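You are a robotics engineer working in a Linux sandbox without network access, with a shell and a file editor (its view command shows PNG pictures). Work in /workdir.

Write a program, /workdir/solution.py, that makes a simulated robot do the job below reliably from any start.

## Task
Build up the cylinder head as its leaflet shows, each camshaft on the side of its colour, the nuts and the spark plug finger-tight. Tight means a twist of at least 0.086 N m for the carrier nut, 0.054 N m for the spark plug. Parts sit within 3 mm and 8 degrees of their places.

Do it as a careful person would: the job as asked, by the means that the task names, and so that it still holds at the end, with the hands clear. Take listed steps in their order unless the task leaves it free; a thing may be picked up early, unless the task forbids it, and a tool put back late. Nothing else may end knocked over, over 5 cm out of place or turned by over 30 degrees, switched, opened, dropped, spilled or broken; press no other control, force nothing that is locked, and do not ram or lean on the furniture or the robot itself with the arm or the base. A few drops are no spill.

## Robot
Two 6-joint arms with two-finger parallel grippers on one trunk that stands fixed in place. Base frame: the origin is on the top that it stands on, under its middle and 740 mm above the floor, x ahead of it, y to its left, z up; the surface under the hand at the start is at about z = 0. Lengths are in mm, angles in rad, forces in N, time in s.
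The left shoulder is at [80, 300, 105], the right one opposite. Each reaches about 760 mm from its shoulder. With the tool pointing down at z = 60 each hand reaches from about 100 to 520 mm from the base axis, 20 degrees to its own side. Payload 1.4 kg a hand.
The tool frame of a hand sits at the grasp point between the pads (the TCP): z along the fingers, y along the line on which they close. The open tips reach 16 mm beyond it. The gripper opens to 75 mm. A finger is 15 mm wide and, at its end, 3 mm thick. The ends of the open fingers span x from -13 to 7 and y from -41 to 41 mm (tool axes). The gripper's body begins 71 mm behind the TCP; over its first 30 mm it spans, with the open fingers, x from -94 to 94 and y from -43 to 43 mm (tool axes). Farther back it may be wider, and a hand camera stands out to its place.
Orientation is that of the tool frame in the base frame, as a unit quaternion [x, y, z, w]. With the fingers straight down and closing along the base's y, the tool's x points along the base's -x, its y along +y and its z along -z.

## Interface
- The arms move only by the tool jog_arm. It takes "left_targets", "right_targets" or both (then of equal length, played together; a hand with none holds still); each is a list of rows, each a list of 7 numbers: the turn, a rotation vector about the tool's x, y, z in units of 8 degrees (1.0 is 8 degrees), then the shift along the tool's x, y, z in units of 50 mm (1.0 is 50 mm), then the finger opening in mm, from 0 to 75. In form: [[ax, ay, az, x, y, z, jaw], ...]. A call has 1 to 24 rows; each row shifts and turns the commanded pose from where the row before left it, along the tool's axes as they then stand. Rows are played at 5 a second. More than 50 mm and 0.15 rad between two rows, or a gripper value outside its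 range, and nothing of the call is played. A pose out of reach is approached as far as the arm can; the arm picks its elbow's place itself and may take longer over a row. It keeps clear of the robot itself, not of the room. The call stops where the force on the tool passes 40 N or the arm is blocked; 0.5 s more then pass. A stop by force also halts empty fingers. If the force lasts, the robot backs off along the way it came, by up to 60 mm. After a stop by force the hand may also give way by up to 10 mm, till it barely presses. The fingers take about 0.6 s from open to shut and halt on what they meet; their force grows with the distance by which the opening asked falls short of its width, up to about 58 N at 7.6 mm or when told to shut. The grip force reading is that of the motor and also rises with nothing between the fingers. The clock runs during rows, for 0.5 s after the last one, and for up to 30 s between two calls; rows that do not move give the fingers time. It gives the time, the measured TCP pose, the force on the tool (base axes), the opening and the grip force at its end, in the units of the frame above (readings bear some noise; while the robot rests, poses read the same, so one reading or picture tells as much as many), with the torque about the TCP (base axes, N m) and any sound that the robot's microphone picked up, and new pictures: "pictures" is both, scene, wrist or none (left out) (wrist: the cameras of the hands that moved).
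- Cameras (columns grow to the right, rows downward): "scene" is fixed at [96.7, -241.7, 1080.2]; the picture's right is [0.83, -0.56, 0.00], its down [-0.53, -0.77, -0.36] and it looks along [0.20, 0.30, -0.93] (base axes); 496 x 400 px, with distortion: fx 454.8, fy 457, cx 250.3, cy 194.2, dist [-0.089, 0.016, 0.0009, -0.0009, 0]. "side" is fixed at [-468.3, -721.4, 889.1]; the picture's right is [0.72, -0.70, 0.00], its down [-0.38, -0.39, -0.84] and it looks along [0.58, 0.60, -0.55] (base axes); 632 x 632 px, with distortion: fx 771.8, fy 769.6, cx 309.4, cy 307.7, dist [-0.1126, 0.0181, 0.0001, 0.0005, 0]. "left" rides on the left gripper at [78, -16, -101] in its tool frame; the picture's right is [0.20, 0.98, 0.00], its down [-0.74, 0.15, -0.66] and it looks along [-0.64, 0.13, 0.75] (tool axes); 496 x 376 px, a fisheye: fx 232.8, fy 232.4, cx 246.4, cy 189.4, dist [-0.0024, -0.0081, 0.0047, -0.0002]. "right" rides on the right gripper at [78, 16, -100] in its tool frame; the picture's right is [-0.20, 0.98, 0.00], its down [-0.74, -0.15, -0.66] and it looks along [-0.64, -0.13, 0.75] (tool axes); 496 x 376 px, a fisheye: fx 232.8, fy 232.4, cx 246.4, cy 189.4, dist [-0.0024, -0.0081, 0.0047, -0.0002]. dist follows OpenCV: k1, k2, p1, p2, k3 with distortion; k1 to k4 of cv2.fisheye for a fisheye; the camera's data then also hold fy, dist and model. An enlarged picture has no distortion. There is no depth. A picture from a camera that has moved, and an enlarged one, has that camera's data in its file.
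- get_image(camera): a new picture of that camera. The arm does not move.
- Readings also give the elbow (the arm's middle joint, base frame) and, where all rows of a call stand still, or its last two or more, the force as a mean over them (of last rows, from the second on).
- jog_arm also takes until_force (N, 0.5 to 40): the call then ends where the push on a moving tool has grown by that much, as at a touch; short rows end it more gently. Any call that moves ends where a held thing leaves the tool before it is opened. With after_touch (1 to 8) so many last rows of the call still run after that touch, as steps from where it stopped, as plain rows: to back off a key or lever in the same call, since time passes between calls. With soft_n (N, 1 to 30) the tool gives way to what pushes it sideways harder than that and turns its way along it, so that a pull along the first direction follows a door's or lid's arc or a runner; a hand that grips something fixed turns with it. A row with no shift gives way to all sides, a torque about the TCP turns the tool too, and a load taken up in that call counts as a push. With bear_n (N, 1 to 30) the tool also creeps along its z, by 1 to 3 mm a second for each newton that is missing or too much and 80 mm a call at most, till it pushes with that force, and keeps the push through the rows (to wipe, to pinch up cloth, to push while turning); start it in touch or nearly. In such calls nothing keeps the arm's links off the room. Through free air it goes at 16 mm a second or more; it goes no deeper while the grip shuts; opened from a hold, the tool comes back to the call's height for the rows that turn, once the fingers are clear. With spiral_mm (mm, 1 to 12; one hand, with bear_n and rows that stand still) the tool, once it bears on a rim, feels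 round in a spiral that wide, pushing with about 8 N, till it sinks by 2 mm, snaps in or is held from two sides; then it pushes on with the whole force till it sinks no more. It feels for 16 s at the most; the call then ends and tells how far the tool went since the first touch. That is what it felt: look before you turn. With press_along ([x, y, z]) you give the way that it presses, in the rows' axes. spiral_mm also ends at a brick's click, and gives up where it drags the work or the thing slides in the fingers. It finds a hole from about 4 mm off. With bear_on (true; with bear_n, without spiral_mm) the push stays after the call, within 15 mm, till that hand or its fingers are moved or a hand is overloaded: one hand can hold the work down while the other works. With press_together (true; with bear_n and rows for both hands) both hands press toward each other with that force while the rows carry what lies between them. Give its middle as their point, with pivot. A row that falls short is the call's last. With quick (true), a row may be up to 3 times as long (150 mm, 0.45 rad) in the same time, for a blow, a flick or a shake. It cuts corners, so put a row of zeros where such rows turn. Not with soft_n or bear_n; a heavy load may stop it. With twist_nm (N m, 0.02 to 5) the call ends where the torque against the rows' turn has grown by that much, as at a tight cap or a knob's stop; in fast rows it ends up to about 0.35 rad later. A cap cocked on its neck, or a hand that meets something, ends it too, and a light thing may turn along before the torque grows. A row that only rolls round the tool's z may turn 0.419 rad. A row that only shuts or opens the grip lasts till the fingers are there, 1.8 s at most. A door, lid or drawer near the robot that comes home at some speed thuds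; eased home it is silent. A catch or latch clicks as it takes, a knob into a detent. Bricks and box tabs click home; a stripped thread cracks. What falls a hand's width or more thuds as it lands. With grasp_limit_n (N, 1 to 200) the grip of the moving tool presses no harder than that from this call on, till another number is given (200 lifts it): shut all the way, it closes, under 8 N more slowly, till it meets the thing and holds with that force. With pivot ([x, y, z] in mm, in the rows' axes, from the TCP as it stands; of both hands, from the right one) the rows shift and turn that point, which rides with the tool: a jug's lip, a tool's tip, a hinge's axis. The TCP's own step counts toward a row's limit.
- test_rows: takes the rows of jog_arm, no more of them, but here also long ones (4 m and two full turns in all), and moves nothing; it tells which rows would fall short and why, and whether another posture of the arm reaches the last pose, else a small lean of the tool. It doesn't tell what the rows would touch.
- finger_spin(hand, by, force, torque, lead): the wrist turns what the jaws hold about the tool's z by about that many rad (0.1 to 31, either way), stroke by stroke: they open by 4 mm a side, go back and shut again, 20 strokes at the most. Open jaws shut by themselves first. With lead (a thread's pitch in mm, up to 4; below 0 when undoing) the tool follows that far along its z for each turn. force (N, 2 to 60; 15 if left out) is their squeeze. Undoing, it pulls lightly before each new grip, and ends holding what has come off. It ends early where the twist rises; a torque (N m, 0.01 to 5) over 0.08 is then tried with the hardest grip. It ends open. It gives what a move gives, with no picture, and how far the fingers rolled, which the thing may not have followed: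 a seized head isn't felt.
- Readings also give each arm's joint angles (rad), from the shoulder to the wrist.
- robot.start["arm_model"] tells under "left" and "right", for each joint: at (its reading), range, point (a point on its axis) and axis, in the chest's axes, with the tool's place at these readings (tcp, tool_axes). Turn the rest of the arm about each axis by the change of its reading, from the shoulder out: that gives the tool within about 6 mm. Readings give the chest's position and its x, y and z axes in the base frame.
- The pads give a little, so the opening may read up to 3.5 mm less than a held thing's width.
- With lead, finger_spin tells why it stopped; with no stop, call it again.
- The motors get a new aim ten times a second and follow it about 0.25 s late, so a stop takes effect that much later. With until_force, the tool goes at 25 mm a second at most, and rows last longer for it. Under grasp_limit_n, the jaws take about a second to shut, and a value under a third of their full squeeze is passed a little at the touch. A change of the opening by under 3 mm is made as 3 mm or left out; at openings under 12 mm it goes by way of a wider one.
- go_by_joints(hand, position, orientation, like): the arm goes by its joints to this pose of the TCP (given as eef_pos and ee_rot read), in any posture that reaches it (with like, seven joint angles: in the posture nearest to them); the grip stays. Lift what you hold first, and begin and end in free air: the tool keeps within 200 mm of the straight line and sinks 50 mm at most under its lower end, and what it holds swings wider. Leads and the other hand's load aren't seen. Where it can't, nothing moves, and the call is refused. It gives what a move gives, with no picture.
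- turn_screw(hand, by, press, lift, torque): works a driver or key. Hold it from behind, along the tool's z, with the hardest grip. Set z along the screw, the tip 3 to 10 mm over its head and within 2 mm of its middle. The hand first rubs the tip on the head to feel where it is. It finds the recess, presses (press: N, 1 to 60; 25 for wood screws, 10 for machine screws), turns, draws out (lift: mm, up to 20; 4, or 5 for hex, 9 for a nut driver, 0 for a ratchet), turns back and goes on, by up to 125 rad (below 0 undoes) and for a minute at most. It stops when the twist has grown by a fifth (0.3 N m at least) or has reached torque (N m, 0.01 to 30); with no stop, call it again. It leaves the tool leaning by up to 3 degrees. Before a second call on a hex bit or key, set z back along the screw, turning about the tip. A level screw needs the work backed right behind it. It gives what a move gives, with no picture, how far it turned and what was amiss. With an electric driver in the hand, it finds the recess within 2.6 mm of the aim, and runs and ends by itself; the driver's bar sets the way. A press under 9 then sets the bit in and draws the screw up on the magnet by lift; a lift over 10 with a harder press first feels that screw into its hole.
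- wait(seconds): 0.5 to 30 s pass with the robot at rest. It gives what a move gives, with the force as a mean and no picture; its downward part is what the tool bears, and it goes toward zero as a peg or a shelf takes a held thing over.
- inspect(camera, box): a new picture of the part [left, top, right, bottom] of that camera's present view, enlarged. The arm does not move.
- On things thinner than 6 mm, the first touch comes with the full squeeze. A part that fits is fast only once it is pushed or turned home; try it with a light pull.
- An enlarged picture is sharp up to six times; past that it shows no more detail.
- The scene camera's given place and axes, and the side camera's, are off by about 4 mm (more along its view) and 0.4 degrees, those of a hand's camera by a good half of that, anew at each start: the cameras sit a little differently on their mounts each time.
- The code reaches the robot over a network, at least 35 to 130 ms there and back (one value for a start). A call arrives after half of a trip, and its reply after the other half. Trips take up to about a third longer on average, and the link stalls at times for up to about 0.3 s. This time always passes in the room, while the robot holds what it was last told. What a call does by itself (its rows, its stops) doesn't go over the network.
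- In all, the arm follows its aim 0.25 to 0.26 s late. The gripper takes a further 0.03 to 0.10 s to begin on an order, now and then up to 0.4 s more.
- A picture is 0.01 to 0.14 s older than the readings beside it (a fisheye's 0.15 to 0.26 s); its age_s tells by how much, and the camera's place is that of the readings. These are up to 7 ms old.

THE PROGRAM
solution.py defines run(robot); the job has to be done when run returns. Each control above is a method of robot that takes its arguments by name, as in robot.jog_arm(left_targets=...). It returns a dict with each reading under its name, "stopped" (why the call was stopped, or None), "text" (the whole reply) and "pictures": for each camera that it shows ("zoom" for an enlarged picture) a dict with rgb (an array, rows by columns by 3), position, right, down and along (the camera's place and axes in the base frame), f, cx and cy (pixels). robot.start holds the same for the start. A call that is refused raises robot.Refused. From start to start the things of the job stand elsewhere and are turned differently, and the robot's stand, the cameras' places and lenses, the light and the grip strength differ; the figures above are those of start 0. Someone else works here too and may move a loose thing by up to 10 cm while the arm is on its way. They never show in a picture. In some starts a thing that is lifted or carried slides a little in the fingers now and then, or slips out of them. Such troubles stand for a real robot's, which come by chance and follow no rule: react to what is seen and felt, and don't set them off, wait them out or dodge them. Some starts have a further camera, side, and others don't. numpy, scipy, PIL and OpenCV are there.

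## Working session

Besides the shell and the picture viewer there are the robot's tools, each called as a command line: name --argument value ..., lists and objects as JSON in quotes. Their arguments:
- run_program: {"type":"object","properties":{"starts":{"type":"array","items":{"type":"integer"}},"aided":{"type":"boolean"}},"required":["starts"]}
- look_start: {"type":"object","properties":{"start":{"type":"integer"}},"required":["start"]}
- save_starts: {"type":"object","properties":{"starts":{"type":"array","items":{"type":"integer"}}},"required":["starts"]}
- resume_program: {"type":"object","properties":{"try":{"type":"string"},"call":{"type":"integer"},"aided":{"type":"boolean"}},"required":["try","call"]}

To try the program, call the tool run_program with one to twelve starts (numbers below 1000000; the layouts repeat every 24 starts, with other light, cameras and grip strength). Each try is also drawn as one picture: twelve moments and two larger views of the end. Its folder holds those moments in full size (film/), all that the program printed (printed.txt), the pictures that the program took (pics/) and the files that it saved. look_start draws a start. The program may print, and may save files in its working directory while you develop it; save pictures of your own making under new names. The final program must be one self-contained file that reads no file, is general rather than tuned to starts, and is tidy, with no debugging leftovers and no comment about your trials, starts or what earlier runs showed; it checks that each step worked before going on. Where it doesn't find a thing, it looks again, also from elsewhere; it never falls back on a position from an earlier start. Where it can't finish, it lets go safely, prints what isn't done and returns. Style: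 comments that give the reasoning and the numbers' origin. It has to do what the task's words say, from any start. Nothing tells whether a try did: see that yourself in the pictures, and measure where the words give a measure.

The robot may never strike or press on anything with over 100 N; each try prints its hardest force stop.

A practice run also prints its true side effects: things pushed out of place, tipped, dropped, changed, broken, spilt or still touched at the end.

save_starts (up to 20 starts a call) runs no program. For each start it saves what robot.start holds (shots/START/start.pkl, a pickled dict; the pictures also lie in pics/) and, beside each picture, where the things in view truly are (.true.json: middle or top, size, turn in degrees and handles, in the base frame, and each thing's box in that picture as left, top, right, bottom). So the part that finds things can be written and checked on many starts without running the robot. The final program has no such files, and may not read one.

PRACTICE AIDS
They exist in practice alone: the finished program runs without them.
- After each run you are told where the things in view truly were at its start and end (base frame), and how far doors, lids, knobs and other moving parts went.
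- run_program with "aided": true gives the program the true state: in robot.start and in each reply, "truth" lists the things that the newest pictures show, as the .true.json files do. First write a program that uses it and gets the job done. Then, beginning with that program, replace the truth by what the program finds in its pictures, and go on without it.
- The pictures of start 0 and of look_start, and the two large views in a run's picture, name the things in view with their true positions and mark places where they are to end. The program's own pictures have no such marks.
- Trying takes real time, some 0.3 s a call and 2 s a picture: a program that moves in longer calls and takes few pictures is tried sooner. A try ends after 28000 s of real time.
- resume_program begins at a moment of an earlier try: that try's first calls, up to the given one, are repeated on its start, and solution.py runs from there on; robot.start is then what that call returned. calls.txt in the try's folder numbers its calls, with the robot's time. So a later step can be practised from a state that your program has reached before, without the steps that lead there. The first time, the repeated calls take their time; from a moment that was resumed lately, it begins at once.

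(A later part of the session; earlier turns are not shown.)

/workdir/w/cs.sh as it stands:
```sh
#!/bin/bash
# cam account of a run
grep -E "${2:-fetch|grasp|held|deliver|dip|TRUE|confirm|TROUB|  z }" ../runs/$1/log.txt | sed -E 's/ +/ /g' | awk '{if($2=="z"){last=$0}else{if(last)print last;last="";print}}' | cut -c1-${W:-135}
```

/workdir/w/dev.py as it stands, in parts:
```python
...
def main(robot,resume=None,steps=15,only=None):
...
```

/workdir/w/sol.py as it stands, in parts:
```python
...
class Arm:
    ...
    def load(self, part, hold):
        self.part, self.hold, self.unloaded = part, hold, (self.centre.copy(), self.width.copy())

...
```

```bash
cd /workdir/w; ./cs.sh ../runs/036_start6 | cut -c1-170 | tail -50; for s in 3 4 10 12 13 18 22 23; do echo $s $(grep -c TROUBLE ../runs/036_start$s/log.txt) $(grep FINAL ../runs/036_start$s/log.txt); grep TROUBLE ../runs/036_start$s/log.txt; done
```

```text
73 fetch camshaft [437. 282. 34.] left grasp 24 1.30 2.92
83 grasp [0.23 -0.06 -0.17] gap 27.60 56.20
85 held 0.74 0.73 27.60 [0.01 0.16 -0.04 -0.08 0.02 -0.11] | T [57. 201. 48.] off [2.2 0.6 0.8] tilt 4/4
85 deliver seat 1.61 0.00 -2.58
89 held 0.68 0.69 27.60 [0.02 -0.06 -0. -0. 0.04 0.01] | T [37. 1. 120.] off [0.2 -0.2 0.9] tilt 2/2
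118 dip 4.00 [0.31 -0.24 5.11] | T [38. 8. 104.] off [0. -0.5 0.7] tilt 2/2
121 z side [-0.25 -0.22 1.39] | T [37. 8. 99.] off [-0.4 -0.5 -0.4] tilt 3/3
122 TRUE blue [404.0, 88.0, 98.0] 4
125 confirm camshaft [0.83 -0.18 0.09] 4.40
126 fetch camshaft [237. 287. 21.] left grasp 0 0.77 2.10
131 fetch camshaft [235. 285. 16.] left grasp 160 1.22 38.35
140 grasp [0.14 -0.01 -0.3 ] gap 27.60 56.00
142 held 0.74 0.56 27.60 [-0.71 -0.08 0.14 -0.55 -0.2 -0.14] | T [-145. 211. 35.] off [1.3 2.7 1.5] tilt 129/129
142 deliver [437. 273. 34.] 3.00 0.00 -95.99
146 held 0.72 0.71 27.60 [-0.16 0.06 0.29 0.73 -0.11 0.13] | T [60. 184. 49.] off [2. 2.6 -0.3] tilt 100/101
158 z -5.00 [2.38 1.95 1.27] [-6.3, 1.3, 0.6] | T [72. 183. 35.] off [2.7 0.4 0.1] tilt 95/95
160 fetch camshaft [435. 261. 34.] left grasp 108 1.46 17.75
178 grasp [-0.22 -0.51 0.04] gap 33.90 56.10
180 held 0.75 0.67 33.90 [0.16 0.31 0.08 -0.14 0. 0.36] | T [66. 183. 49.] off [5.1 2.1 1. ] tilt 95/95
180 deliver [352. 271. 34.] 1.59 0.00 -71.97
185 held 0.73 0.72 33.90 [0.01 0.02 -0.05 -0.06 -0.01 -0.08] | T [-5. 195. 62.] off [4.2 0.5 -0.2] tilt 74/73
196 z -5.00 [0.69 -0.21 -0.01] [1.4, -0.1, 2.2] | T [-14. 201. 34.] off [4.4 0.3 -0.1] tilt 72/71
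198 fetch camshaft [349. 281. 34.] left grasp 38 3.21 6.42
208 grasp [0.02 -0.43 0.15] gap 27.60 56.10
210 held 0.77 0.52 27.60 [0.55 0.02 -0.94 0.93 0.08 -0.8 ] | T [-29. 201. 41.] off [1. 2.4 1.7] tilt 67/67
210 deliver seat 2.55 0.00 -2.58
212 STOPPED stopped in row 7 (left hand): the held thing left the tool; the commanded pose is now the measured one
212 TROUBLE the left arm was stopped: stopped in row 7 (left hand): the held thing left the tool; the commanded pose is now the measure
219 fetch camshaft [378. 270. 22.] left grasp 0 1.82 3.44
222 fetch camshaft [371. 274. 31.] left grasp 160 1.53 38.63
226 fetch camshaft [372. 274. 33.] left grasp 160 1.88 38.98
237 grasp [0.21 0.6 0.06] gap 27.60 55.70
239 held 0.71 0.67 27.60 [-0.06 0.02 0.53 0.03 -0.18 -0.04] | T [-9. 192. 45.] off [1.7 0.7 2. ] tilt 174/175
239 deliver [433. 271. 34.] 2.99 0.00 -96.46
244 held 0.72 0.75 27.60 [-0.01 -0.01 0.02 0.15 -0. 0.11] | T [57. 183. 57.] off [2.2 1.5 -0.5] tilt 99/100
255 z -5.00 [3.81 -0.48 1.6 ] [-2.6, 0.7, 1.8] | T [73. 183. 35.] off [1.9 1.5 0. ] tilt 94/95
257 fetch camshaft [436. 263. 34.] left grasp 108 1.47 19.25
271 grasp [-0.39 -0.2 0.85] gap 33.90 56.10
273 held 0.74 0.62 33.90 [-0.15 0.25 -0.24 0.69 0.12 0.2 ] | T [70. 183. 51.] off [5. 2.7 1.1] tilt 93/94
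3 0 173 FINAL {'blue inlet camshaft': (4,), 'red exhaust camshaft': (5,)}
4 0 323 FINAL {'blue inlet camshaft': (3,), 'red exhaust camshaft': (5,)}
10 1 160 FINAL {'blue inlet camshaft': (4,), 'red exhaust camshaft': (3,)}
52 TROUBLE the camshaft is not where it was
12 0 206 FINAL {'blue inlet camshaft': (4,), 'red exhaust camshaft': (3,)}
13 0 280 FINAL {'blue inlet camshaft': (2,), 'red exhaust camshaft': (2,)}
18 0 218 FINAL {'blue inlet camshaft': (3,), 'red exhaust camshaft': (3,)}
22 0 185 FINAL {'blue inlet camshaft': (4,), 'red exhaust camshaft': (3,)}
23 0 194 FINAL {'blue inlet camshaft': (3,), 'red exhaust camshaft': (3,)}
```

```bash
cd /workdir/w; cat > /tmp/a.py <<'EOF'
import pickle,sys,numpy as np
np.set_printoptions(precision=2,suppress=True,linewidth=200)
def recs(run):
    f=open(f'/workdir/runs/{run}/rec.pkl','rb')
    while True:
        try: yield pickle.load(f)
        except EOFError: return
for run,ns in (('036_start19',(74,77,107)),('036_start6',(212,))):
    for n,name,k,r in recs(run):
        if n in ns:
            print(run,n,name,r['clock'],r.get('stopped'))
            for a,b in k.items():
                if 'targets' in a: print(np.array(b)[:9])
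            print(r['left_eef_pos'],r['left_finger_gap'],r['left_grip_force'],[l for l in r['text'].split('\n') if 'ound' in l or 'hear' in l])
EOF
python3 /tmp/a.py; cat ../runs/036_start19/printed.txt | head; grep -l "left the tool" ../runs/*/log.txt
```

```text
036_start19 74 jog_arm 150.8 None
[[-0.1   0.02 -0.    0.01  0.02 -0.44  0.  ]
 [ 0.   -0.   -0.    0.    0.02 -0.14  0.  ]
 [ 0.   -0.   -0.    0.    0.02 -0.14  0.  ]
 [ 0.   -0.   -0.   -0.    0.01 -0.1   0.  ]
 [-0.   -0.   -0.   -0.    0.   -0.04  0.  ]
 [-0.   -0.   -0.   -0.    0.   -0.    0.  ]
 [-0.   -0.   -0.   -0.    0.   -0.    0.  ]
 [ 0.07 -0.01 -0.   -0.   -0.02  0.13  0.  ]]
[493.2, 324.8, 48.1] 27.6 53.2 []
036_start19 77 jog_arm 154.3 stopped in row 5 (left hand): the held thing left the tool; the commanded pose is now the measured one
[[ 0.05 -0.01  0.01 -0.03  0.04 -0.42  0.  ]
 [ 0.   -0.   -0.   -0.    0.02 -0.42  0.  ]
 [ 0.31 -0.05 -0.01  0.    0.02 -0.04  0.  ]
 [-0.    0.    0.   -0.01  0.01 -0.41  0.  ]
 [-0.61  0.19  0.01 -0.03  0.02 -0.79  0.  ]
 [-0.21  0.06  0.    0.    0.02 -0.28  0.  ]
 [-0.09  0.02  0.    0.    0.01 -0.12  0.  ]
 [-0.02  0.02 -0.2  -0.66 -0.01  0.15  0.  ]
 [-0.    0.02 -0.2  -0.65 -0.12 -0.05  0.  ]]
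[499.5, 323.8, 138.4] 0.0 40.8 []
036_start19 107 jog_arm 222.7 stopped in row 4 (left hand): the held thing left the tool; the commanded pose is now the measured one
[[-0.06  0.1   0.01 -0.06 -0.21 -0.31  0.  ]
 [-0.3   0.08 -0.01  0.   -0.06 -0.39  0.  ]
 [-0.58  0.12 -0.02  0.03  0.13 -0.61  0.  ]
 [-0.3   0.08 -0.01  0.01 -0.02 -0.4   0.  ]
 [-0.42  0.12 -0.01  0.01  0.03 -0.2   0.  ]
 [-0.32  0.08 -0.01  0.02  0.02 -0.28  0.  ]
 [-0.13  0.04 -0.    0.01  0.01 -0.12  0.  ]
 [-0.34  0.18 -0.15 -0.66 -0.02 -0.1   0.  ]
 [-0.38  0.11 -0.18 -0.64 -0.1  -0.12  0.  ]]
[499.1, 324.2, 142.1] 0.0 40.3 []
036_start6 212 jog_arm 421.2 stopped in row 7 (left hand): the held thing left the tool; the commanded pose is now the measured one
[[ 0.1   0.06 -0.03 -0.12  0.3  -0.28  0.  ]
 [ 0.   -0.   -0.   -0.14  0.3  -0.3   0.  ]
 [ 0.   -0.    0.   -0.11  0.33 -0.26  0.  ]
 [-0.   -0.   -0.   -0.13  0.31 -0.28  0.  ]
 [ 0.19 -0.02 -0.11 -0.05  0.24 -0.14  0.  ]
 [-0.    0.    0.   -0.09  0.22 -0.19  0.  ]
 [-0.    0.    0.   -0.04  0.09 -0.08  0.  ]
 [ 0.3  -0.3  -0.3  -0.21  0.06  0.11  0.  ]
 [ 0.31 -0.28 -0.3  -0.21  0.05  0.11  0.  ]]
[337.2, 299.0, 183.2] 0.0 43.3 []
END FAIL the camshaft could not be fitted 0 calls 210 real 678 cpu 179
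../runs/034_start6/log.txt
../runs/035_start13/log.txt
../runs/036_start19/log.txt
../runs/036_start6/log.txt
```

```bash
cd /workdir; cat src/40_arm.py
```

```text
# ---------------------------------------------------------------------------
# The arms. Joints, in this order: base, shoulder, elbow, wrist pitch, wrist
# side, roll. Link lengths and ranges are those of robot.start["arm_model"].
# ---------------------------------------------------------------------------
JOINT_LOW = np.array([-2.58, -1.535, 0.40, -1.535, -1.535, -2.059])
JOINT_HIGH = np.array([2.58, 2.059, 3.054, 1.535, 1.535, 2.059])
SHOULDER_OUT, UPPER_ARM, WRIST_LINK = 20.0, 264.0, 74.0
FOREARM, FOREARM_BEND = math.hypot(60, 245), math.atan2(60, 245)
TCP_FROM_WRIST = np.array([44.0, 0.0, 166.3])
# A joint rests short of its command by its friction: half widths of that dead band (rad).
DEAD_BAND = np.array([12, 24, 21, 22, 22, 16]) * 1e-3
HOLD = 0.5                                        # share of it kept at rest, to keep the gears in mesh
JOINT_MARGIN = 0.05                               # leaves room for the command to lead the joint
STEP_NOISE = 2.0e-3                               # how exactly a joint can be stepped (rad)
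# A link trails its motor by this share of the motor's lag, the base by its gears' play at most.
GIVE = np.array([0.7, 0.04, 0.04, 0.04, 0.15, 0.12])
MOST_GIVE = np.array([4, 10, 10, 10, 20, 20]) * 1e-3
SHOULDER_FLEX = 7.5e-3                            # further sag with the upper arm level (rad)


class Trouble(Exception):
    """A step did not work as planned."""


class Impasse(Exception):
    """The job cannot go on."""


def link_frames(q, base):
    """The frame after each joint, and last the tool's."""
    frames = [shift(*base) @ rot_z(q[0])]
    for step in (shift(SHOULDER_OUT) @ rot_y(q[1]), shift(z=UPPER_ARM) @ rot_y(q[2]),
                 shift(-60, 0, 245) @ rot_y(q[3]), shift(z=WRIST_LINK) @ rot_x(q[4]), rot_z(q[5]),
                 shift(*TCP_FROM_WRIST)):
        frames.append(frames[-1] @ step)
    return frames


def forward(q, base):
    return link_frames(q, base)[-1]


def inverse(T, base):
    """The joints for a tool pose, elbow up, or None where the arm is too short."""
    x, y, z = T[:3, 3] - T[:3, :3] @ TCP_FROM_WRIST - base
    turn = math.atan2(y, x)
    local = rot_z(-turn)[:3, :3] @ T[:3, :3]
    pitch = math.atan2(local[0, 2], local[2, 2]) % (2 * math.pi)
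    out = math.hypot(x, y) - SHOULDER_OUT - WRIST_LINK * math.sin(pitch)
    up = z - WRIST_LINK * math.cos(pitch)
    c = (out * out + up * up - UPPER_ARM ** 2 - FOREARM ** 2) / (2 * UPPER_ARM * FOREARM)
    if abs(c) > 1:
        return None
    bend = math.acos(c)
    shoulder = math.atan2(out, up) - math.atan2(FOREARM * math.sin(bend), UPPER_ARM + FOREARM * c)
    elbow = bend + FOREARM_BEND
    return np.array([turn, shoulder, elbow, pitch - shoulder - elbow,
                     -math.asin(np.clip(local[1, 2], -1, 1)), math.atan2(local[1, 0], local[1, 1])])


def jacobian(q, base, point):
    """Shift of a point of the tool, and the tool's turn, for each joint (base axes)."""
    frames = link_frames(q, base)
    axes = [F[:3, k] for F, k in zip(frames, (2, 1, 1, 1, 0, 2))]
    return np.array([np.r_[np.cross(a, point - F[:3, 3]), a] for F, a in zip(frames, axes)]).T


def as_row(step, jaw):
    return [*(step[3:] / (8 * DEG)).tolist(), *(step[:3] / 50).tolist(), float(jaw)]


def tool_down(point, yaw=0.0, lean=0.0):
    """A tool pose: the fingers point down and lean toward the direction yaw, away from the camera."""
    return shift(*point) @ rot_z(yaw) @ rot_y(np.pi - lean)


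class Arm:
    """One arm: what it was told, what it reads, and where its hand truly is."""

    def __init__(self, robot, name):
        self.robot, self.name = robot, name
        start = robot.start
        self.base = np.r_[start["arm_model"][name]["point"][0][:2], start["chest position"][2]].round()
        self.offsets = np.zeros(6)                # true joint angles less the read ones
        self.foot = self.base                     # where the arm truly stands
        self.bias = np.eye(4)                     # what a picture says is left over, here and now
        self.calibrated = False
        self.centre, self.width = np.zeros(6), DEAD_BAND.copy()     # command less reading, at rest
        self.way = np.zeros(6)                    # the way each joint was last driven
        self.command = None                       # as joints; aim is the same as a pose
        self.read(start)
        self.command, self.aim, self.sure = self.q, forward(self.q, self.base), False
        self.jaw = min(self.gap, 75.0)
        self.mount = inv(forward(self.q, self.base)) @ camera_pose(start["pictures"][name])
        self.part, self.hold = None, None         # what it holds, and that part's pose in the tool frame
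        self.unloaded = None                      # the dead bands as they were before it took that up

    def read(self, reply):
        angles = reply[self.name + "_joint angles"]
        side = -1 if self.name == "left" else 1
        q = np.array([side * angles[0], angles[1], angles[3], angles[4],
                      side * (angles[5] - np.pi / 2), side * angles[6]])
        # The angles are good to 0.6 mrad and the tool's place to 0.2 mm; both are made use of.
        T = forward(q, self.base)
        slopes = jacobian(q, self.base, T[:3, 3])[:3] * 0.6e-3
        q += 0.6e-3 * slopes.T @ np.linalg.solve(slopes @ slopes.T + 0.2 ** 2 * np.eye(3),
                                                 reply[self.name + "_eef_pos"] - T[:3, 3])
        if self.command is not None:
            q -= np.clip(GIVE * (self.command - q), -MOST_GIVE, MOST_GIVE)
        self.q, self.gap, self.reply = q, reply[self.name + "_finger_gap"], reply

    # -- where the hand truly is -------------------------------------------------------------
    @staticmethod
    def sagged(q):
        return q + np.array([0, SHOULDER_FLEX * math.sin(q[1]), 0, 0, 0, 0])

    def pose_at(self, q):
        return self.bias @ forward(self.sagged(q) + self.offsets, self.foot)

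    @property
    def pose(self):
        return self.pose_at(self.q)

    def joints_for(self, T, margin=JOINT_MARGIN):
        """The readings at which the tool truly has this pose, or None if it is out of reach."""
        q = inverse(inv(self.bias) @ T, self.foot)
        if q is None:
            return None
        q = 2 * q - self.sagged(q) - self.offsets
        return q if (q > JOINT_LOW + margin).all() and (q < JOINT_HIGH - margin).all() else None

    def reach(self, point):
        return math.hypot(point[0] - self.base[0], point[1] - self.base[1])

    def around(self, azimuth, reach, z):
        return np.array([self.base[0] + reach * math.cos(azimuth), self.base[1] + reach * math.sin(azimuth), z])

    def azimuth(self, point):
        return math.atan2(point[1] - self.base[1], point[0] - self.base[0])

    # -- commands ----------------------------------------------------------------------------
    def anchor(self):
        """Make the command exactly known again. The hand must be in free air."""
        q = np.clip(self.q + self.centre, JOINT_LOW + 0.02, JOINT_HIGH - 0.02)
        T = forward(q, self.base)
        try:
            reply = self.robot.go_by_joints(hand=self.name, position=T[:3, 3].round(1).tolist(),
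                                            orientation=Rotation.from_matrix(T[:3, :3]).as_quat().tolist(),
                                            like=list(self.reply[self.name + "_joint angles"]))
        except self.robot.Refused:
            return
        self.command, self.aim, self.sure = q, T, not reply["stopped"]
        self.read(reply)

    def rows(self, commands, jaws):
        """The rows for some joint commands, a long one split, and the commanded pose they end at."""
        rows, here, before = [], self.aim, self.command
        for q, jaw in zip(commands, jaws):
            whole = to_step(inv(here) @ forward(q, self.base))
            n = int(max(norm(whole[:3]) / 45, norm(whole[3:]) / 0.14)) + 1
            for k in range(1, n + 1):
                step = to_step(inv(here) @ forward(before + (q - before) * k / n, self.base))
                # The robot rounds each row to 0.1 mm; so must this account, or it would drift.
                step = np.r_[step[:3].round(1), step[3:].round(4)]
                rows.append(as_row(step, jaw))
                here = here @ from_step(step)
            before = q
        return rows, here

    def allowed(self, path):
        """Whether the robot, which keeps clear of itself, would let the arm pass through these joints."""
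        marks = path[::-(len(path) // 24 + 1)][::-1]
        poses = [self.aim] + [forward(q + self.centre, self.base) for q in marks]
        rows = [as_row(to_step(inv(A) @ B), self.jaw) for A, B in zip(poses, poses[1:])]
        return "every row" in self.robot.test_rows(**{self.name + "_targets": rows})["text"]

    def play(self, commands, jaws=None):
        """Play joint commands, a row each."""
        commands = [np.clip(q, JOINT_LOW + 0.004, JOINT_HIGH - 0.004) for q in commands]
        jaws = jaws or [self.jaw] * len(commands)
        rows, self.aim = self.rows(commands, jaws)
        self.command, self.jaw = commands[-1], jaws[-1]
        for k in range(0, len(rows), 24):
            reply = self.robot.jog_arm(**{self.name + "_targets": rows[k:k + 24]})
            self.read(reply)
            if reply["stopped"] or "out of reach" in reply["text"]:
                self.lose_count(reply)
                if reply["stopped"] or k + 24 < len(rows):
                    raise Trouble(f"the {self.name} arm was stopped: {reply['stopped'] or 'out of reach'}")

    def lose_count(self, reply):
        """After a stop or a row that fell short, the command is only known to be near the reading."""
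        self.command, self.sure = None, False
        self.read(reply)
        self.command = self.q + (0 if reply["stopped"] else self.centre + HOLD * self.way * self.width)
        self.aim = forward(self.command, self.base)

    def leading(self, path):
        """Commands that lead each joint along a path by its dead band, and the last ways driven."""
        commands, driven, before = [], np.zeros(6), self.q
        for q in path:
            moves = np.abs(q - before) > 7e-4
            driven = np.where(moves, np.sign(q - before), driven)
            before = np.where(moves, q, before)
            commands.append(q + self.centre + np.where(driven, driven, HOLD * self.way) * self.width)
        return commands, driven

    def follow(self, path, learn=0.4, jaw=None):
        """Move through joint angles, a row each, the jaws first.

        In free air the share learn of what each joint falls short by is put down to its dead band.
        """
        before, waiting = self.q, []
        if jaw is not None:
            self.jaw, waiting = jaw, [self.command] * 2
        commands, driven = self.leading(path)
        self.way = np.where(driven, driven, self.way)
        # Three more rows let the arm arrive; then the lead is eased, or the joints would creep on.
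        self.play(waiting + commands + commands[-1:] * 2 + [path[-1] + self.centre + HOLD * self.way * self.width])
        if learn and self.sure:
            moved = np.abs(self.q - before) > 1.5e-3
            # A joint that stuck needs a little more than it was given.
            short = np.where(moved, np.clip(path[-1] - self.q, -0.03, 0.03),
                             driven * np.clip(0.5 * np.abs(path[-1] - self.q), 2.5e-3, 7e-3)) * (driven != 0)
            self.centre += np.where(moved, learn, 0.7) * short
            self.width = np.clip(self.width + 0.4 * (1 - learn) * driven * short, 0.6 * DEAD_BAND, 1.6 * DEAD_BAND)

    def line(self, goal, step=12.0, start=None):
        """Joint readings along a straight line to a true pose, easing out; None if out of reach."""
        start = self.pose if start is None else start
        whole = to_step(inv(start) @ goal)
        n = int(max(norm(whole[:3]) / step, norm(whole[3:]) / (step / 150))) + 1
        shares = [k / n for k in range(1, n)] + ([1 - 0.3 / n] if n > 1 else []) + [1]
        path = [self.joints_for(start @ from_step(whole * share), 0.02) for share in shares]
        return None if any(q is None for q in path) else path

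    def move(self, goal, step=12.0, learn=0.4):
        path = self.line(goal, step)
        if path is None:
            raise Trouble(f"the {self.name} arm cannot reach along a line")
        self.follow(path, learn)

    def heave(self, by):
        """Raise or lower the hand by the shoulder alone.

        The top of the head is level with the shoulder, so there this goes straight up and down,
        however far the joint is off; a move of all joints strays by 2 mm or so.
        """
        angle = by / (self.reach(self.pose[:3, 3]) - SHOULDER_OUT)
        self.follow([self.q - (0, a, 0, 0, 0, 0) for a in np.linspace(0, angle, int(abs(by) / 5) + 2)[1:]], 0)

    def error(self, goal, point):
        """What a point of the tool (tool frame) and the tool's turn lack of a pose, in base axes."""
        now = self.pose
        return np.r_[apply(goal, point) - apply(now, point), to_step(goal @ inv(now))[3:]]

    def correction(self, goal, point, limits):
        """The joint step that best makes up an error.

        Each joint that is moved lands a little off, so only those are moved that are worth it:
        in the end just the wrist, whose levers are short.
        """
        lack = self.error(goal, point) / limits
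        slopes = jacobian(self.q + self.offsets, self.foot, apply(inv(self.bias) @ self.pose, point)) / limits[:, None]
        best = np.inf, None
        for count in range(1, 7):
            for joints in map(list, itertools.combinations(range(6), count)):
                step = np.zeros(6)
                step[joints] = np.linalg.lstsq(slopes[:, joints], lack, rcond=None)[0]
                cost = norm(lack - slopes @ step) ** 2 + ((STEP_NOISE * slopes[:, joints]) ** 2).sum()
                if cost < best[0] and (np.abs(self.q + step - (JOINT_LOW + JOINT_HIGH) / 2)
                                       < (JOINT_HIGH - JOINT_LOW) / 2 - 0.02).all():
                    best = cost, step
        if best[1] is None:
            raise Trouble(f"the {self.name} arm is at a joint's limit")
        return best[1]

    def settle(self, goal, point, sideways, height, tilt=1.0 * DEG, turn=1.5 * DEG, tries=8):
        """Bring a point of the tool to where a pose has it. Tells whether that came within the limits."""
        limits = np.array([sideways, sideways, height, tilt, tilt, turn])
        learnt = self.centre.copy(), self.width.copy()
        for _ in range(tries):
            lack = self.error(goal, point) / limits
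            if max(norm(lack[:2]), abs(lack[2]), norm(lack[3:5]), abs(lack[5])) <= 1:
                return True
            self.follow([self.q + self.correction(goal, point, limits)])
        # Something may be in the way, and its push is not to be taken for the joints' friction.
        self.centre, self.width = learnt
        return False

    def grip(self, opening):
        self.play([self.command] * 2, [opening] * 2)

    def load(self, part, hold):
        self.part, self.hold, self.unloaded = part, hold, (self.centre.copy(), self.width.copy())

    def unload(self):
        """The arm no longer bears the part, whose weight it had learnt to make up for."""
        self.part, (self.centre, self.width) = None, self.unloaded

    def release(self, opening):
        """Open the jaws, but first command the middle of every dead band, so that the arm does not spring."""
        self.play([self.q + self.centre] * 4, [self.jaw] * 2 + [opening] * 2)

    # -- the camera --------------------------------------------------------------------------
    @property
    def camera(self):
        return self.pose @ self.mount

    def look(self, point, radius):
        """An enlarged view of a ball round a point."""
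        picture = enlarge(self.robot, self.name, self.camera, point, radius)
        if picture is None:
            raise Trouble(f"the {self.name} hand's camera does not face what it is to look at")
        return View(picture, self.camera, self.screens())

    def limbs(self):
        """The whole arm, as it stands in a fixed camera's way."""
        s = Shape(10.0)
        joints = [F[:3, 3] for F in link_frames(self.q, self.base)]
        for a, b in zip(joints[1:], joints[2:]):
            if norm(b - a) > 1:
                s.prism(shift(*a) @ turn_onto(EZ, unit(b - a)), 42, -30, norm(b - a) + 30)
        return s, np.eye(4)

    def screens(self):
        """The hand, and what it holds."""
        held = [(self.part.shape, self.pose @ self.hold)] if self.part else []
        return [(hand_shape(round(self.gap)), self.pose)] + held
```

```bash
cd /workdir/w; cat > ../solution.py <<'EOF'
import sys; sys.path.insert(0,'/workdir/w')
import dev
def run(robot): dev.main(robot)
EOF
cat ../src/00_head.py ../src/60_survey.py ../src/75_closeup.py; du -sh ../runs; df -h /workdir | tail -1
```

```text
"""Build up the cylinder head."""
import itertools
import math
from contextlib import suppress
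from functools import cached_property, lru_cache

import cv2
import numpy as np
from scipy.optimize import least_squares
from scipy.spatial import ConvexHull
from scipy.spatial.transform import Rotation


# ---------------------------------------------------------------------------
# Finding things.
# ---------------------------------------------------------------------------
HEAD = head_shape()
# The head is bolted to its bench, so the bench's fittings are given in the head's frame: its
# top, the mat of the gearbox kit beside it, and the foot of that kit's leaflet.
BENCH_LOW, BENCH_HIGH = np.array([-400, -460]), np.array([330, 315])
MAT = (-158, -900), (128, -313)
OTHER_LEAFLET = shift(201, -640), 265


def leaflet_shape(half_width):
    """An A3 card that leans back by 30 degrees on its prop. Origin under the middle of its lower edge."""
    s = Shape(8.0)
    s.line(*[(x, y, z) for x, y, z in ((0, -210, 2), (0, 210, 2), (148.5, 210, 259), (148.5, -210, 259), (0, -210, 2))])
    s.solids.append(Solid([(x, y, z) for y in (-half_width, half_width) for x, z in ((0, 0), (156, 270), (165, 0))]))
    return s


class Bench:
    """The free part of the bench top, and what stands round it."""

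    def __init__(self, head, leaflet):
        self.head = head
        # A leaflet that was not made out is taken to fill all the room that there is for it.
        self.leaflets = [(leaflet, 216) if leaflet is not None else (head @ shift(195, 22), 280),
                         (head @ OTHER_LEAFLET[0], OTHER_LEAFLET[1])]
        mat = Shape(10.0)
        mat.box((*MAT[0], 0), (*MAT[1], 55))
        mat.box((-60, -640, 0), (60, -480, 200))  # the gearbox shaft that stands on it
        self.fittings = [(mat, head)] + [(leaflet_shape(half), T) for T, half in self.leaflets]
        self.blocks = [Solid(apply(T, solid.corners)) for shape, T in self.fittings for solid in shape.solids]

    def free(self, points, margin=0.0):
        """Whether points are over the free bench top or the head's plate, at least margin inside."""
        xy = apply(inv(self.head), points)[..., :2]
        free = np.minimum(xy - BENCH_LOW, BENCH_HIGH - xy).min(axis=-1) > margin
        taken = [(self.head, *MAT), (self.head, (-68, -60), (68, 60))]
        for T, low, high in taken + [(T, (4, -half + 10), (165, half - 10)) for T, half in self.leaflets]:
            xy = apply(inv(T), points)[..., :2]
            free &= np.maximum(low - xy, xy - high).max(axis=-1) > margin
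        return free


class FixedCamera:
    def __init__(self, robot, name):
        self.robot, self.name = robot, name
        self.camera = camera_pose(robot.start["pictures"][name])

    def look(self, point, radius):
        picture = enlarge(self.robot, self.name, self.camera, point, radius)
        return picture and View(picture, self.camera)


def grid(xs, ys, z=0.0):
    return np.stack([*np.meshgrid(xs, ys, indexing="ij"), np.full((len(xs), len(ys)), z)], axis=-1)


def blueness(rgb):
    """From -1 for pure red to 1 for pure blue; the 30 quiets the grain in the dark."""
    rgb = np.asarray(rgb, float)
    return (rgb[..., 2] - rgb[..., 0]) / (rgb[..., 2] + rgb[..., 0] + 30)


def redness(rgb):
    """Red against green, for the wood has nearly as little blue in it as red paint has."""
    rgb = np.asarray(rgb, float)
    return (rgb[..., 0] - rgb[..., 1]) / (rgb[..., 0] + rgb[..., 1] + 30)


def yellowness(rgb):
    rgb = np.asarray(rgb, float)
    return (rgb[..., 1] - rgb[..., 2]) / (rgb[..., 1] + rgb[..., 2] + 30)


# Where a part is coloured, and for each colour its measure and the least that this has to be.
PAINT = {CAMSHAFT: ([(x, y, z) for y, radius in ((-3, 5), (3, 5), (73, 19)) for x, z in polygon(radius, 12)],
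                    (("blue", blueness, 0.12), ("red", redness, 0.22))),
         DOWEL: ([(x, y, z) for z in (6, 12, 18) for x, y in polygon(2.5, 6)], (("brass", yellowness, 0.2),))}


def colour_of(view, kind, T):
    """The colour that a part has in a view, if it is one that its kind comes in."""
    marks, colours = PAINT[kind]
    marks = apply(T, marks)
    marks = marks[view.inside(view.project(marks))]
    for colour, measure, least in colours:
        if len(marks): log("  paint", kind.name, T[:3, 3].round(), colour, np.percentile(view.colours(marks, measure), 60))  # DEV
        if len(marks) and (view.colours(marks, measure) > least).mean() > 0.4:
            return colour
    return None


def blue_places(eye):
    """Where within the arms' reach a camera sees something like the head's blue base plate."""
    picture = eye.robot.get_image(camera=eye.name)["pictures"][eye.name]
    points = grid(np.arange(100, 701, 5), np.arange(-750, 751, 5), PLATE_TOP)
    pixels = raw_pixels(picture, apply(inv(eye.camera), points)).astype(np.float32)
    blue = np.clip(blueness(cv2.remap(picture["rgb"], pixels, None, cv2.INTER_LINEAR)) - 0.15, 0, 0.15)
    # Only the plate's border shows: between squares of about 195 and 115 mm.
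    score = cv2.boxFilter(blue, -1, (39, 39), normalize=False) - cv2.boxFilter(blue, -1, (23, 23), normalize=False)
    middle = np.array(score.shape) // 2
    return [points[tuple(middle + offset[::-1])]
            for value, offset in peaks(cv2.GaussianBlur(score, (0, 0), 3).astype(np.float32), 3, 20) if value > 1]


def label_balance(view, head):
    """Above 0 where the label on the head's +x side is the bluer one."""
    return sum(a * view.colours(apply(head, grid(a * np.arange(61, 70, 2), np.arange(-22, 23, 4), DECK_TOP)),
                                blueness).mean() for a in SIGNS)


def spot_head(eye):
    """The head's pose as one camera sees it, or None."""
    for place in blue_places(eye):
        view = eye.look(place + (0, 0, 50), 190)
        if view is None:
            continue
        guesses = [shift(*place[:2]) @ rot_z(a * DEG) for a in range(-88, 92, 4)]
        support, head, _ = search(view, HEAD, guesses, 70, lambda T: doubt(T, [15, 15, 0.1, 0.002, 0.002, 0.06]),
                                  HEAD_MIDDLE)[0]
        log("head", eye.name, support, head[:2, 3], heading(head) / DEG, label_balance(view, head))  # DEV
        if support > 0.45:
            return head if label_balance(view, head) > 0 else head @ rot_z(np.pi)
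    return None


def spot_leaflet(eye, head):
    """The pose of the head's leaflet, which stands somewhere behind it, or None."""
    view = eye.look(apply(head, (275, 30, 130)), 330)
    if view is None:
        return None
    guesses = [head @ shift(205, y) @ rot_z(a * DEG) for y in (0, 80) for a in range(-6, 7, 3)]
    support, T, _ = search(view, leaflet_shape(200), guesses, 70,
                           lambda T: doubt(T, [15, 15, 0.1, 0.002, 0.002, 0.05]), (70, 0, 130))[0]
    show(view, [(leaflet_shape(200), T)], "leaflet")  # DEV
    log("leaflet", view.support(leaflet_shape(200), T, 2.0), (inv(head) @ T)[:3, 3], heading(T) / DEG)  # DEV
    return T if view.support(leaflet_shape(200), T, 2.0)[0] > 0.5 else None


def tiles(eye, points, radius):
    """Middles of as few enlarged pictures of this radius as show all of some points that are in view."""
    lens = eye.robot.start["pictures"][eye.name]
    points = points[in_sight(eye.robot, eye.name, eye.camera, points, 4)]
    local = apply(inv(eye.camera), points)
    pixels = raw_pixels(lens, local)
    # The pictures overlap, so that a thing on a border is whole in one of them.
    spans = 0.85 * radius * lens["f"] / norm(local)
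    covers = np.abs(pixels[:, None] - pixels).max(axis=2, initial=0) < spans[:, None]
    left, middles = np.ones(len(points), bool), []
    while left.any():
        # Points that few pictures can show count for more, or they would be left for pictures of their own.
        best = np.argmax(covers[:, left] @ (1.0 / covers[:, left].sum(axis=0)) ** 2)
        middles.append(points[best])
        left &= ~covers[best]
    return middles


def lying_doubt(T, kind, sideways, height, tilt, turn):
    """Covariance of a part that lies somewhere, turning about its middle."""
    return doubt(T, [sideways, sideways, height, tilt, tilt, turn], shift(*apply(T, kind.middle)))


def likely_poses(view, kind, rests):
    """Poses at which a part, lying in one of some ways, fits a masked view best, the best first."""
    found = []
    # Within about 5 degrees of a line of sight a thing looks the same, so a template is slid no farther.
    cells = np.ceil(view.size / view.f / (0.3 if kind.long else 0.18)).astype(int)
    span = view.size / cells
    for cell in itertools.product(*map(range, cells)):
        pixel = (np.array(cell) + 0.5) * span
        (x0, y0), (x1, y1) = (pixel - span / 2).astype(int), (pixel + span / 2).astype(int)
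        if view.mask[y0:y1, x0:x1].mean() < 0.03:
            continue
        scale = view.scale(view.on_plane(pixel, 0))
        spread = int(np.clip(round(scale * (3.0 if kind.long else 0.8)), 1, 3))
        guesses = []
        for T, period in rests:
            headings = np.linspace(0, period, 1 + int(period * kind.radius * scale / (3 * spread)), endpoint=False)
            place = shift(*view.on_plane(pixel, apply(T, kind.middle)[2])[:2])
            guesses += [place @ rot_z(a) @ T for a in headings]
        scores = np.array([view.slide(kind.outline, T, int(span.max() / 2) + 2, spread) for T in guesses])
        for value, offset in peaks(scores.max(axis=0), 4, int(6 * scale) + 1):
            x, y = offset + scores.shape[1] // 2
            T = guesses[np.argmax(scores[:, y, x])]
            middle = apply(T, kind.middle)
            if value > 0.15:
                found.append((value, shift(*(view.on_plane(pixel + offset, middle[2]) - middle)) @ T))
    return [T for _, T in sorted(found, key=lambda f: -f[0])]


def sweep(view, kind, guesses, bench):
    """The parts of a kind that a view shows at or near some poses."""
    eye, parts, tried = view.camera[:3, 3], [], []
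    for T in guesses:
        middle = apply(T, kind.middle)
        nearer = (eye - middle) * PLATE_TOP / (eye - middle)[2]
        if not kind.long and kind is not PLUG and np.abs(apply(inv(bench.head), middle + nearer)[:2]).max() < PLATE_HALF:
            T, middle = shift(*nearer) @ T, middle + nearer         # it stands on the head's plate
        if len(tried) > 2 * kind.count + 3:
            break
        # What is made of the edges of a larger thing lies behind or inside that thing.
        if (not bench.free(middle) or any(norm(middle - other) < 6 for other in tried)
                or not kind.long and not view.unhidden(middle[None])[0]):
            continue
        tried.append(middle)
        loose = (6.0, 0.08) if kind is CAMSHAFT else (0.1, 0.002)
        T, _ = fit([view], kind.outline, T, lying_doubt(T, kind, 4, *loose, 0.15),
                   (5, 4, 3, 2, 1.5, 1) if kind.long else (1.5, 1, 0.7))
        support, count = view.support(kind.outline, T, 0.6)
        if support > kind.least and count > 0.55 * len(kind.outline.edges(apply(inv(T), eye))[0]):
            parts.append(Part(kind, T, support, colour_of(view, kind, T) if kind in PAINT else None))
            parts[-1].share = count / len(kind.outline.edges(apply(inv(T), eye))[0])  # DEV
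    return [part for part in parts if part.colour or kind not in PAINT]


# ---------------------------------------------------------------------------
# Close looks at one part.
# ---------------------------------------------------------------------------
def camshaft_roll(T):
    """How far a camshaft's noses are rolled away from straight up."""
    return math.atan2(-T[2, 0], T[2, 2])


def best_of(view, shape, poses, covariance, reaches, count):
    """Of a row of poses, fit those that a view bears out better than their neighbours; the best (support, pose)."""
    scores = np.array([view.support(shape, T, 0.55)[0] for T in poses])
    tops = np.flatnonzero((scores >= np.roll(scores, 1)) & (scores >= np.roll(scores, -1)))
    fits = [fit([view], shape, poses[k], covariance(poses[k]), reaches)[0] for k in tops[np.argsort(-scores[tops])[:count]]]
    log("   best", [(round(camshaft_roll(P) / DEG), round(view.support(shape, P)[0], 2)) for P in fits]) if count > 4 else 0  # DEV
    return max(((view.support(shape, T)[0], T) for T in fits), key=lambda f: f[0])


def locate(view, kind, T, reach, height, tilt):
    """A part within reach of where it is thought to lie, turned any way: its support and pose.

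    height and tilt are how far these may be off.
    """
    # A round part shows no turn; a nut's is sought in steps, a long part's is known to a few degrees.
    turn = 0.2 if kind is NUT else 0.05 if kind.long else 1e-3

    def covariance(P):
        roll = np.diag([0, 0, 0, 0, 0.2 ** 2 * (kind is CAMSHAFT), 0])
        return lying_doubt(P, kind, 4, height, tilt, turn) + roll

    centre = shift(*apply(T, kind.middle))
    guesses = [centre @ rot_z(a * DEG) @ inv(centre) @ T for a in ((0, -3, 3) if kind.long and reach > 6 else (0,))]
    if kind is NUT:
        guesses = [T @ rot_z(a * DEG) for a in range(-24, 25, 12)]
    if kind is CAMSHAFT:
        if reach > 6 and apply(T, kind.middle)[2] < 29:       # its plain end may lie on something
            sprocket = shift(*apply(T, (0, 73, 0))) @ turn_onto(EX, unit(np.cross(T[:3, 1], EZ)))
            guesses += [sprocket @ rot_x(-4.5 * DEG) @ inv(sprocket) @ P for P in guesses]
        axis = search(view, CAMSHAFT_ANY_ROLL, guesses, reach, covariance, kind.middle)[0][1]
        return best_of(view, kind.shape, [axis @ rot_y(a * DEG) for a in range(0, 360, 2)], covariance,
                       (1.5, 1, 0.6, 0.4, 0.3), 10)
    return search(view, kind.shape, guesses, reach, covariance, kind.middle)[0][:2]


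def locate_held(arm):
    """The held part's support, its pose in the tool frame, and the support of the pose that it had.

    Between flat pads it can only slide along them and tip about the line on which they close.
    A picture hardly tells how far off it is, so a slide straight down is believed most readily.
    """
    kind, tool = arm.part.kind, arm.pose
    expected, across = tool @ arm.hold, tool[:3, 1]
    view = arm.look(apply(expected, kind.middle), kind.radius + 10)
    view.screens = view.screens[:1]
    down = unit(across * across[2] - EZ)
    pads = pose(np.c_[np.cross(across, down), across, down], apply(tool, (0, 0, 10)))
    own = np.diag([0, 0, 0, 0, 0.01 * (kind is CAMSHAFT), 0.01 * (kind is NUT)])
    # A lobe's nose may be on either side of the middle, and a long part shows its slant well.
    aside, slant = (1.0, 0.02) if kind.long else (0.3, 0.005)

    def covariance(sideways, tip):
        return lambda T: doubt(T, [sideways, aside, 3, slant, tip, slant], pads) + own

    slid = [shift(*down * length) @ expected for length in np.arange(-5, 10, 0.5)]
    support, T = best_of(view, kind.shape, slid, covariance(0.6, 0.015), (1.5, 1.0)[:2 * kind.long] + (0.8, 0.6, 0.4, 0.3), 4)
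    tipped = [pads @ rot_y(a * DEG) @ inv(pads) @ expected for a in (0, -5, 5)]
    other = search(view, kind.shape, tipped, 9, covariance(2, 0.06), kind.middle, False, 6)[0]
    log("   loose", support, other[0], to_step(inv(T) @ other[1]) * [1, 1, 1, 57, 57, 57])  # DEV
    if other[0] > support + 0.08:
        support, T = other[:2]
    show(view, [(kind.shape, T)], f"held {support:.2f}", kind.name, expected, tool)  # DEV
    return support, inv(tool) @ T, view.support(kind.shape, expected)[0]


def offset(part, seat):
    """A part's shift from a seat, in the seat's axes, and its angle to it."""
    rel = inv(seat) @ part.pose
    if part.kind.long:
        return rel[:3, 3], min(norm(to_step(rel @ turn)[3:]) for turn in part.kind.turns)
    return rel[:3, 3], angle_between(rel[:3, 2], EZ)
2.8G	../runs
/dev/vda        252G  4.4G   77G   6% /
```

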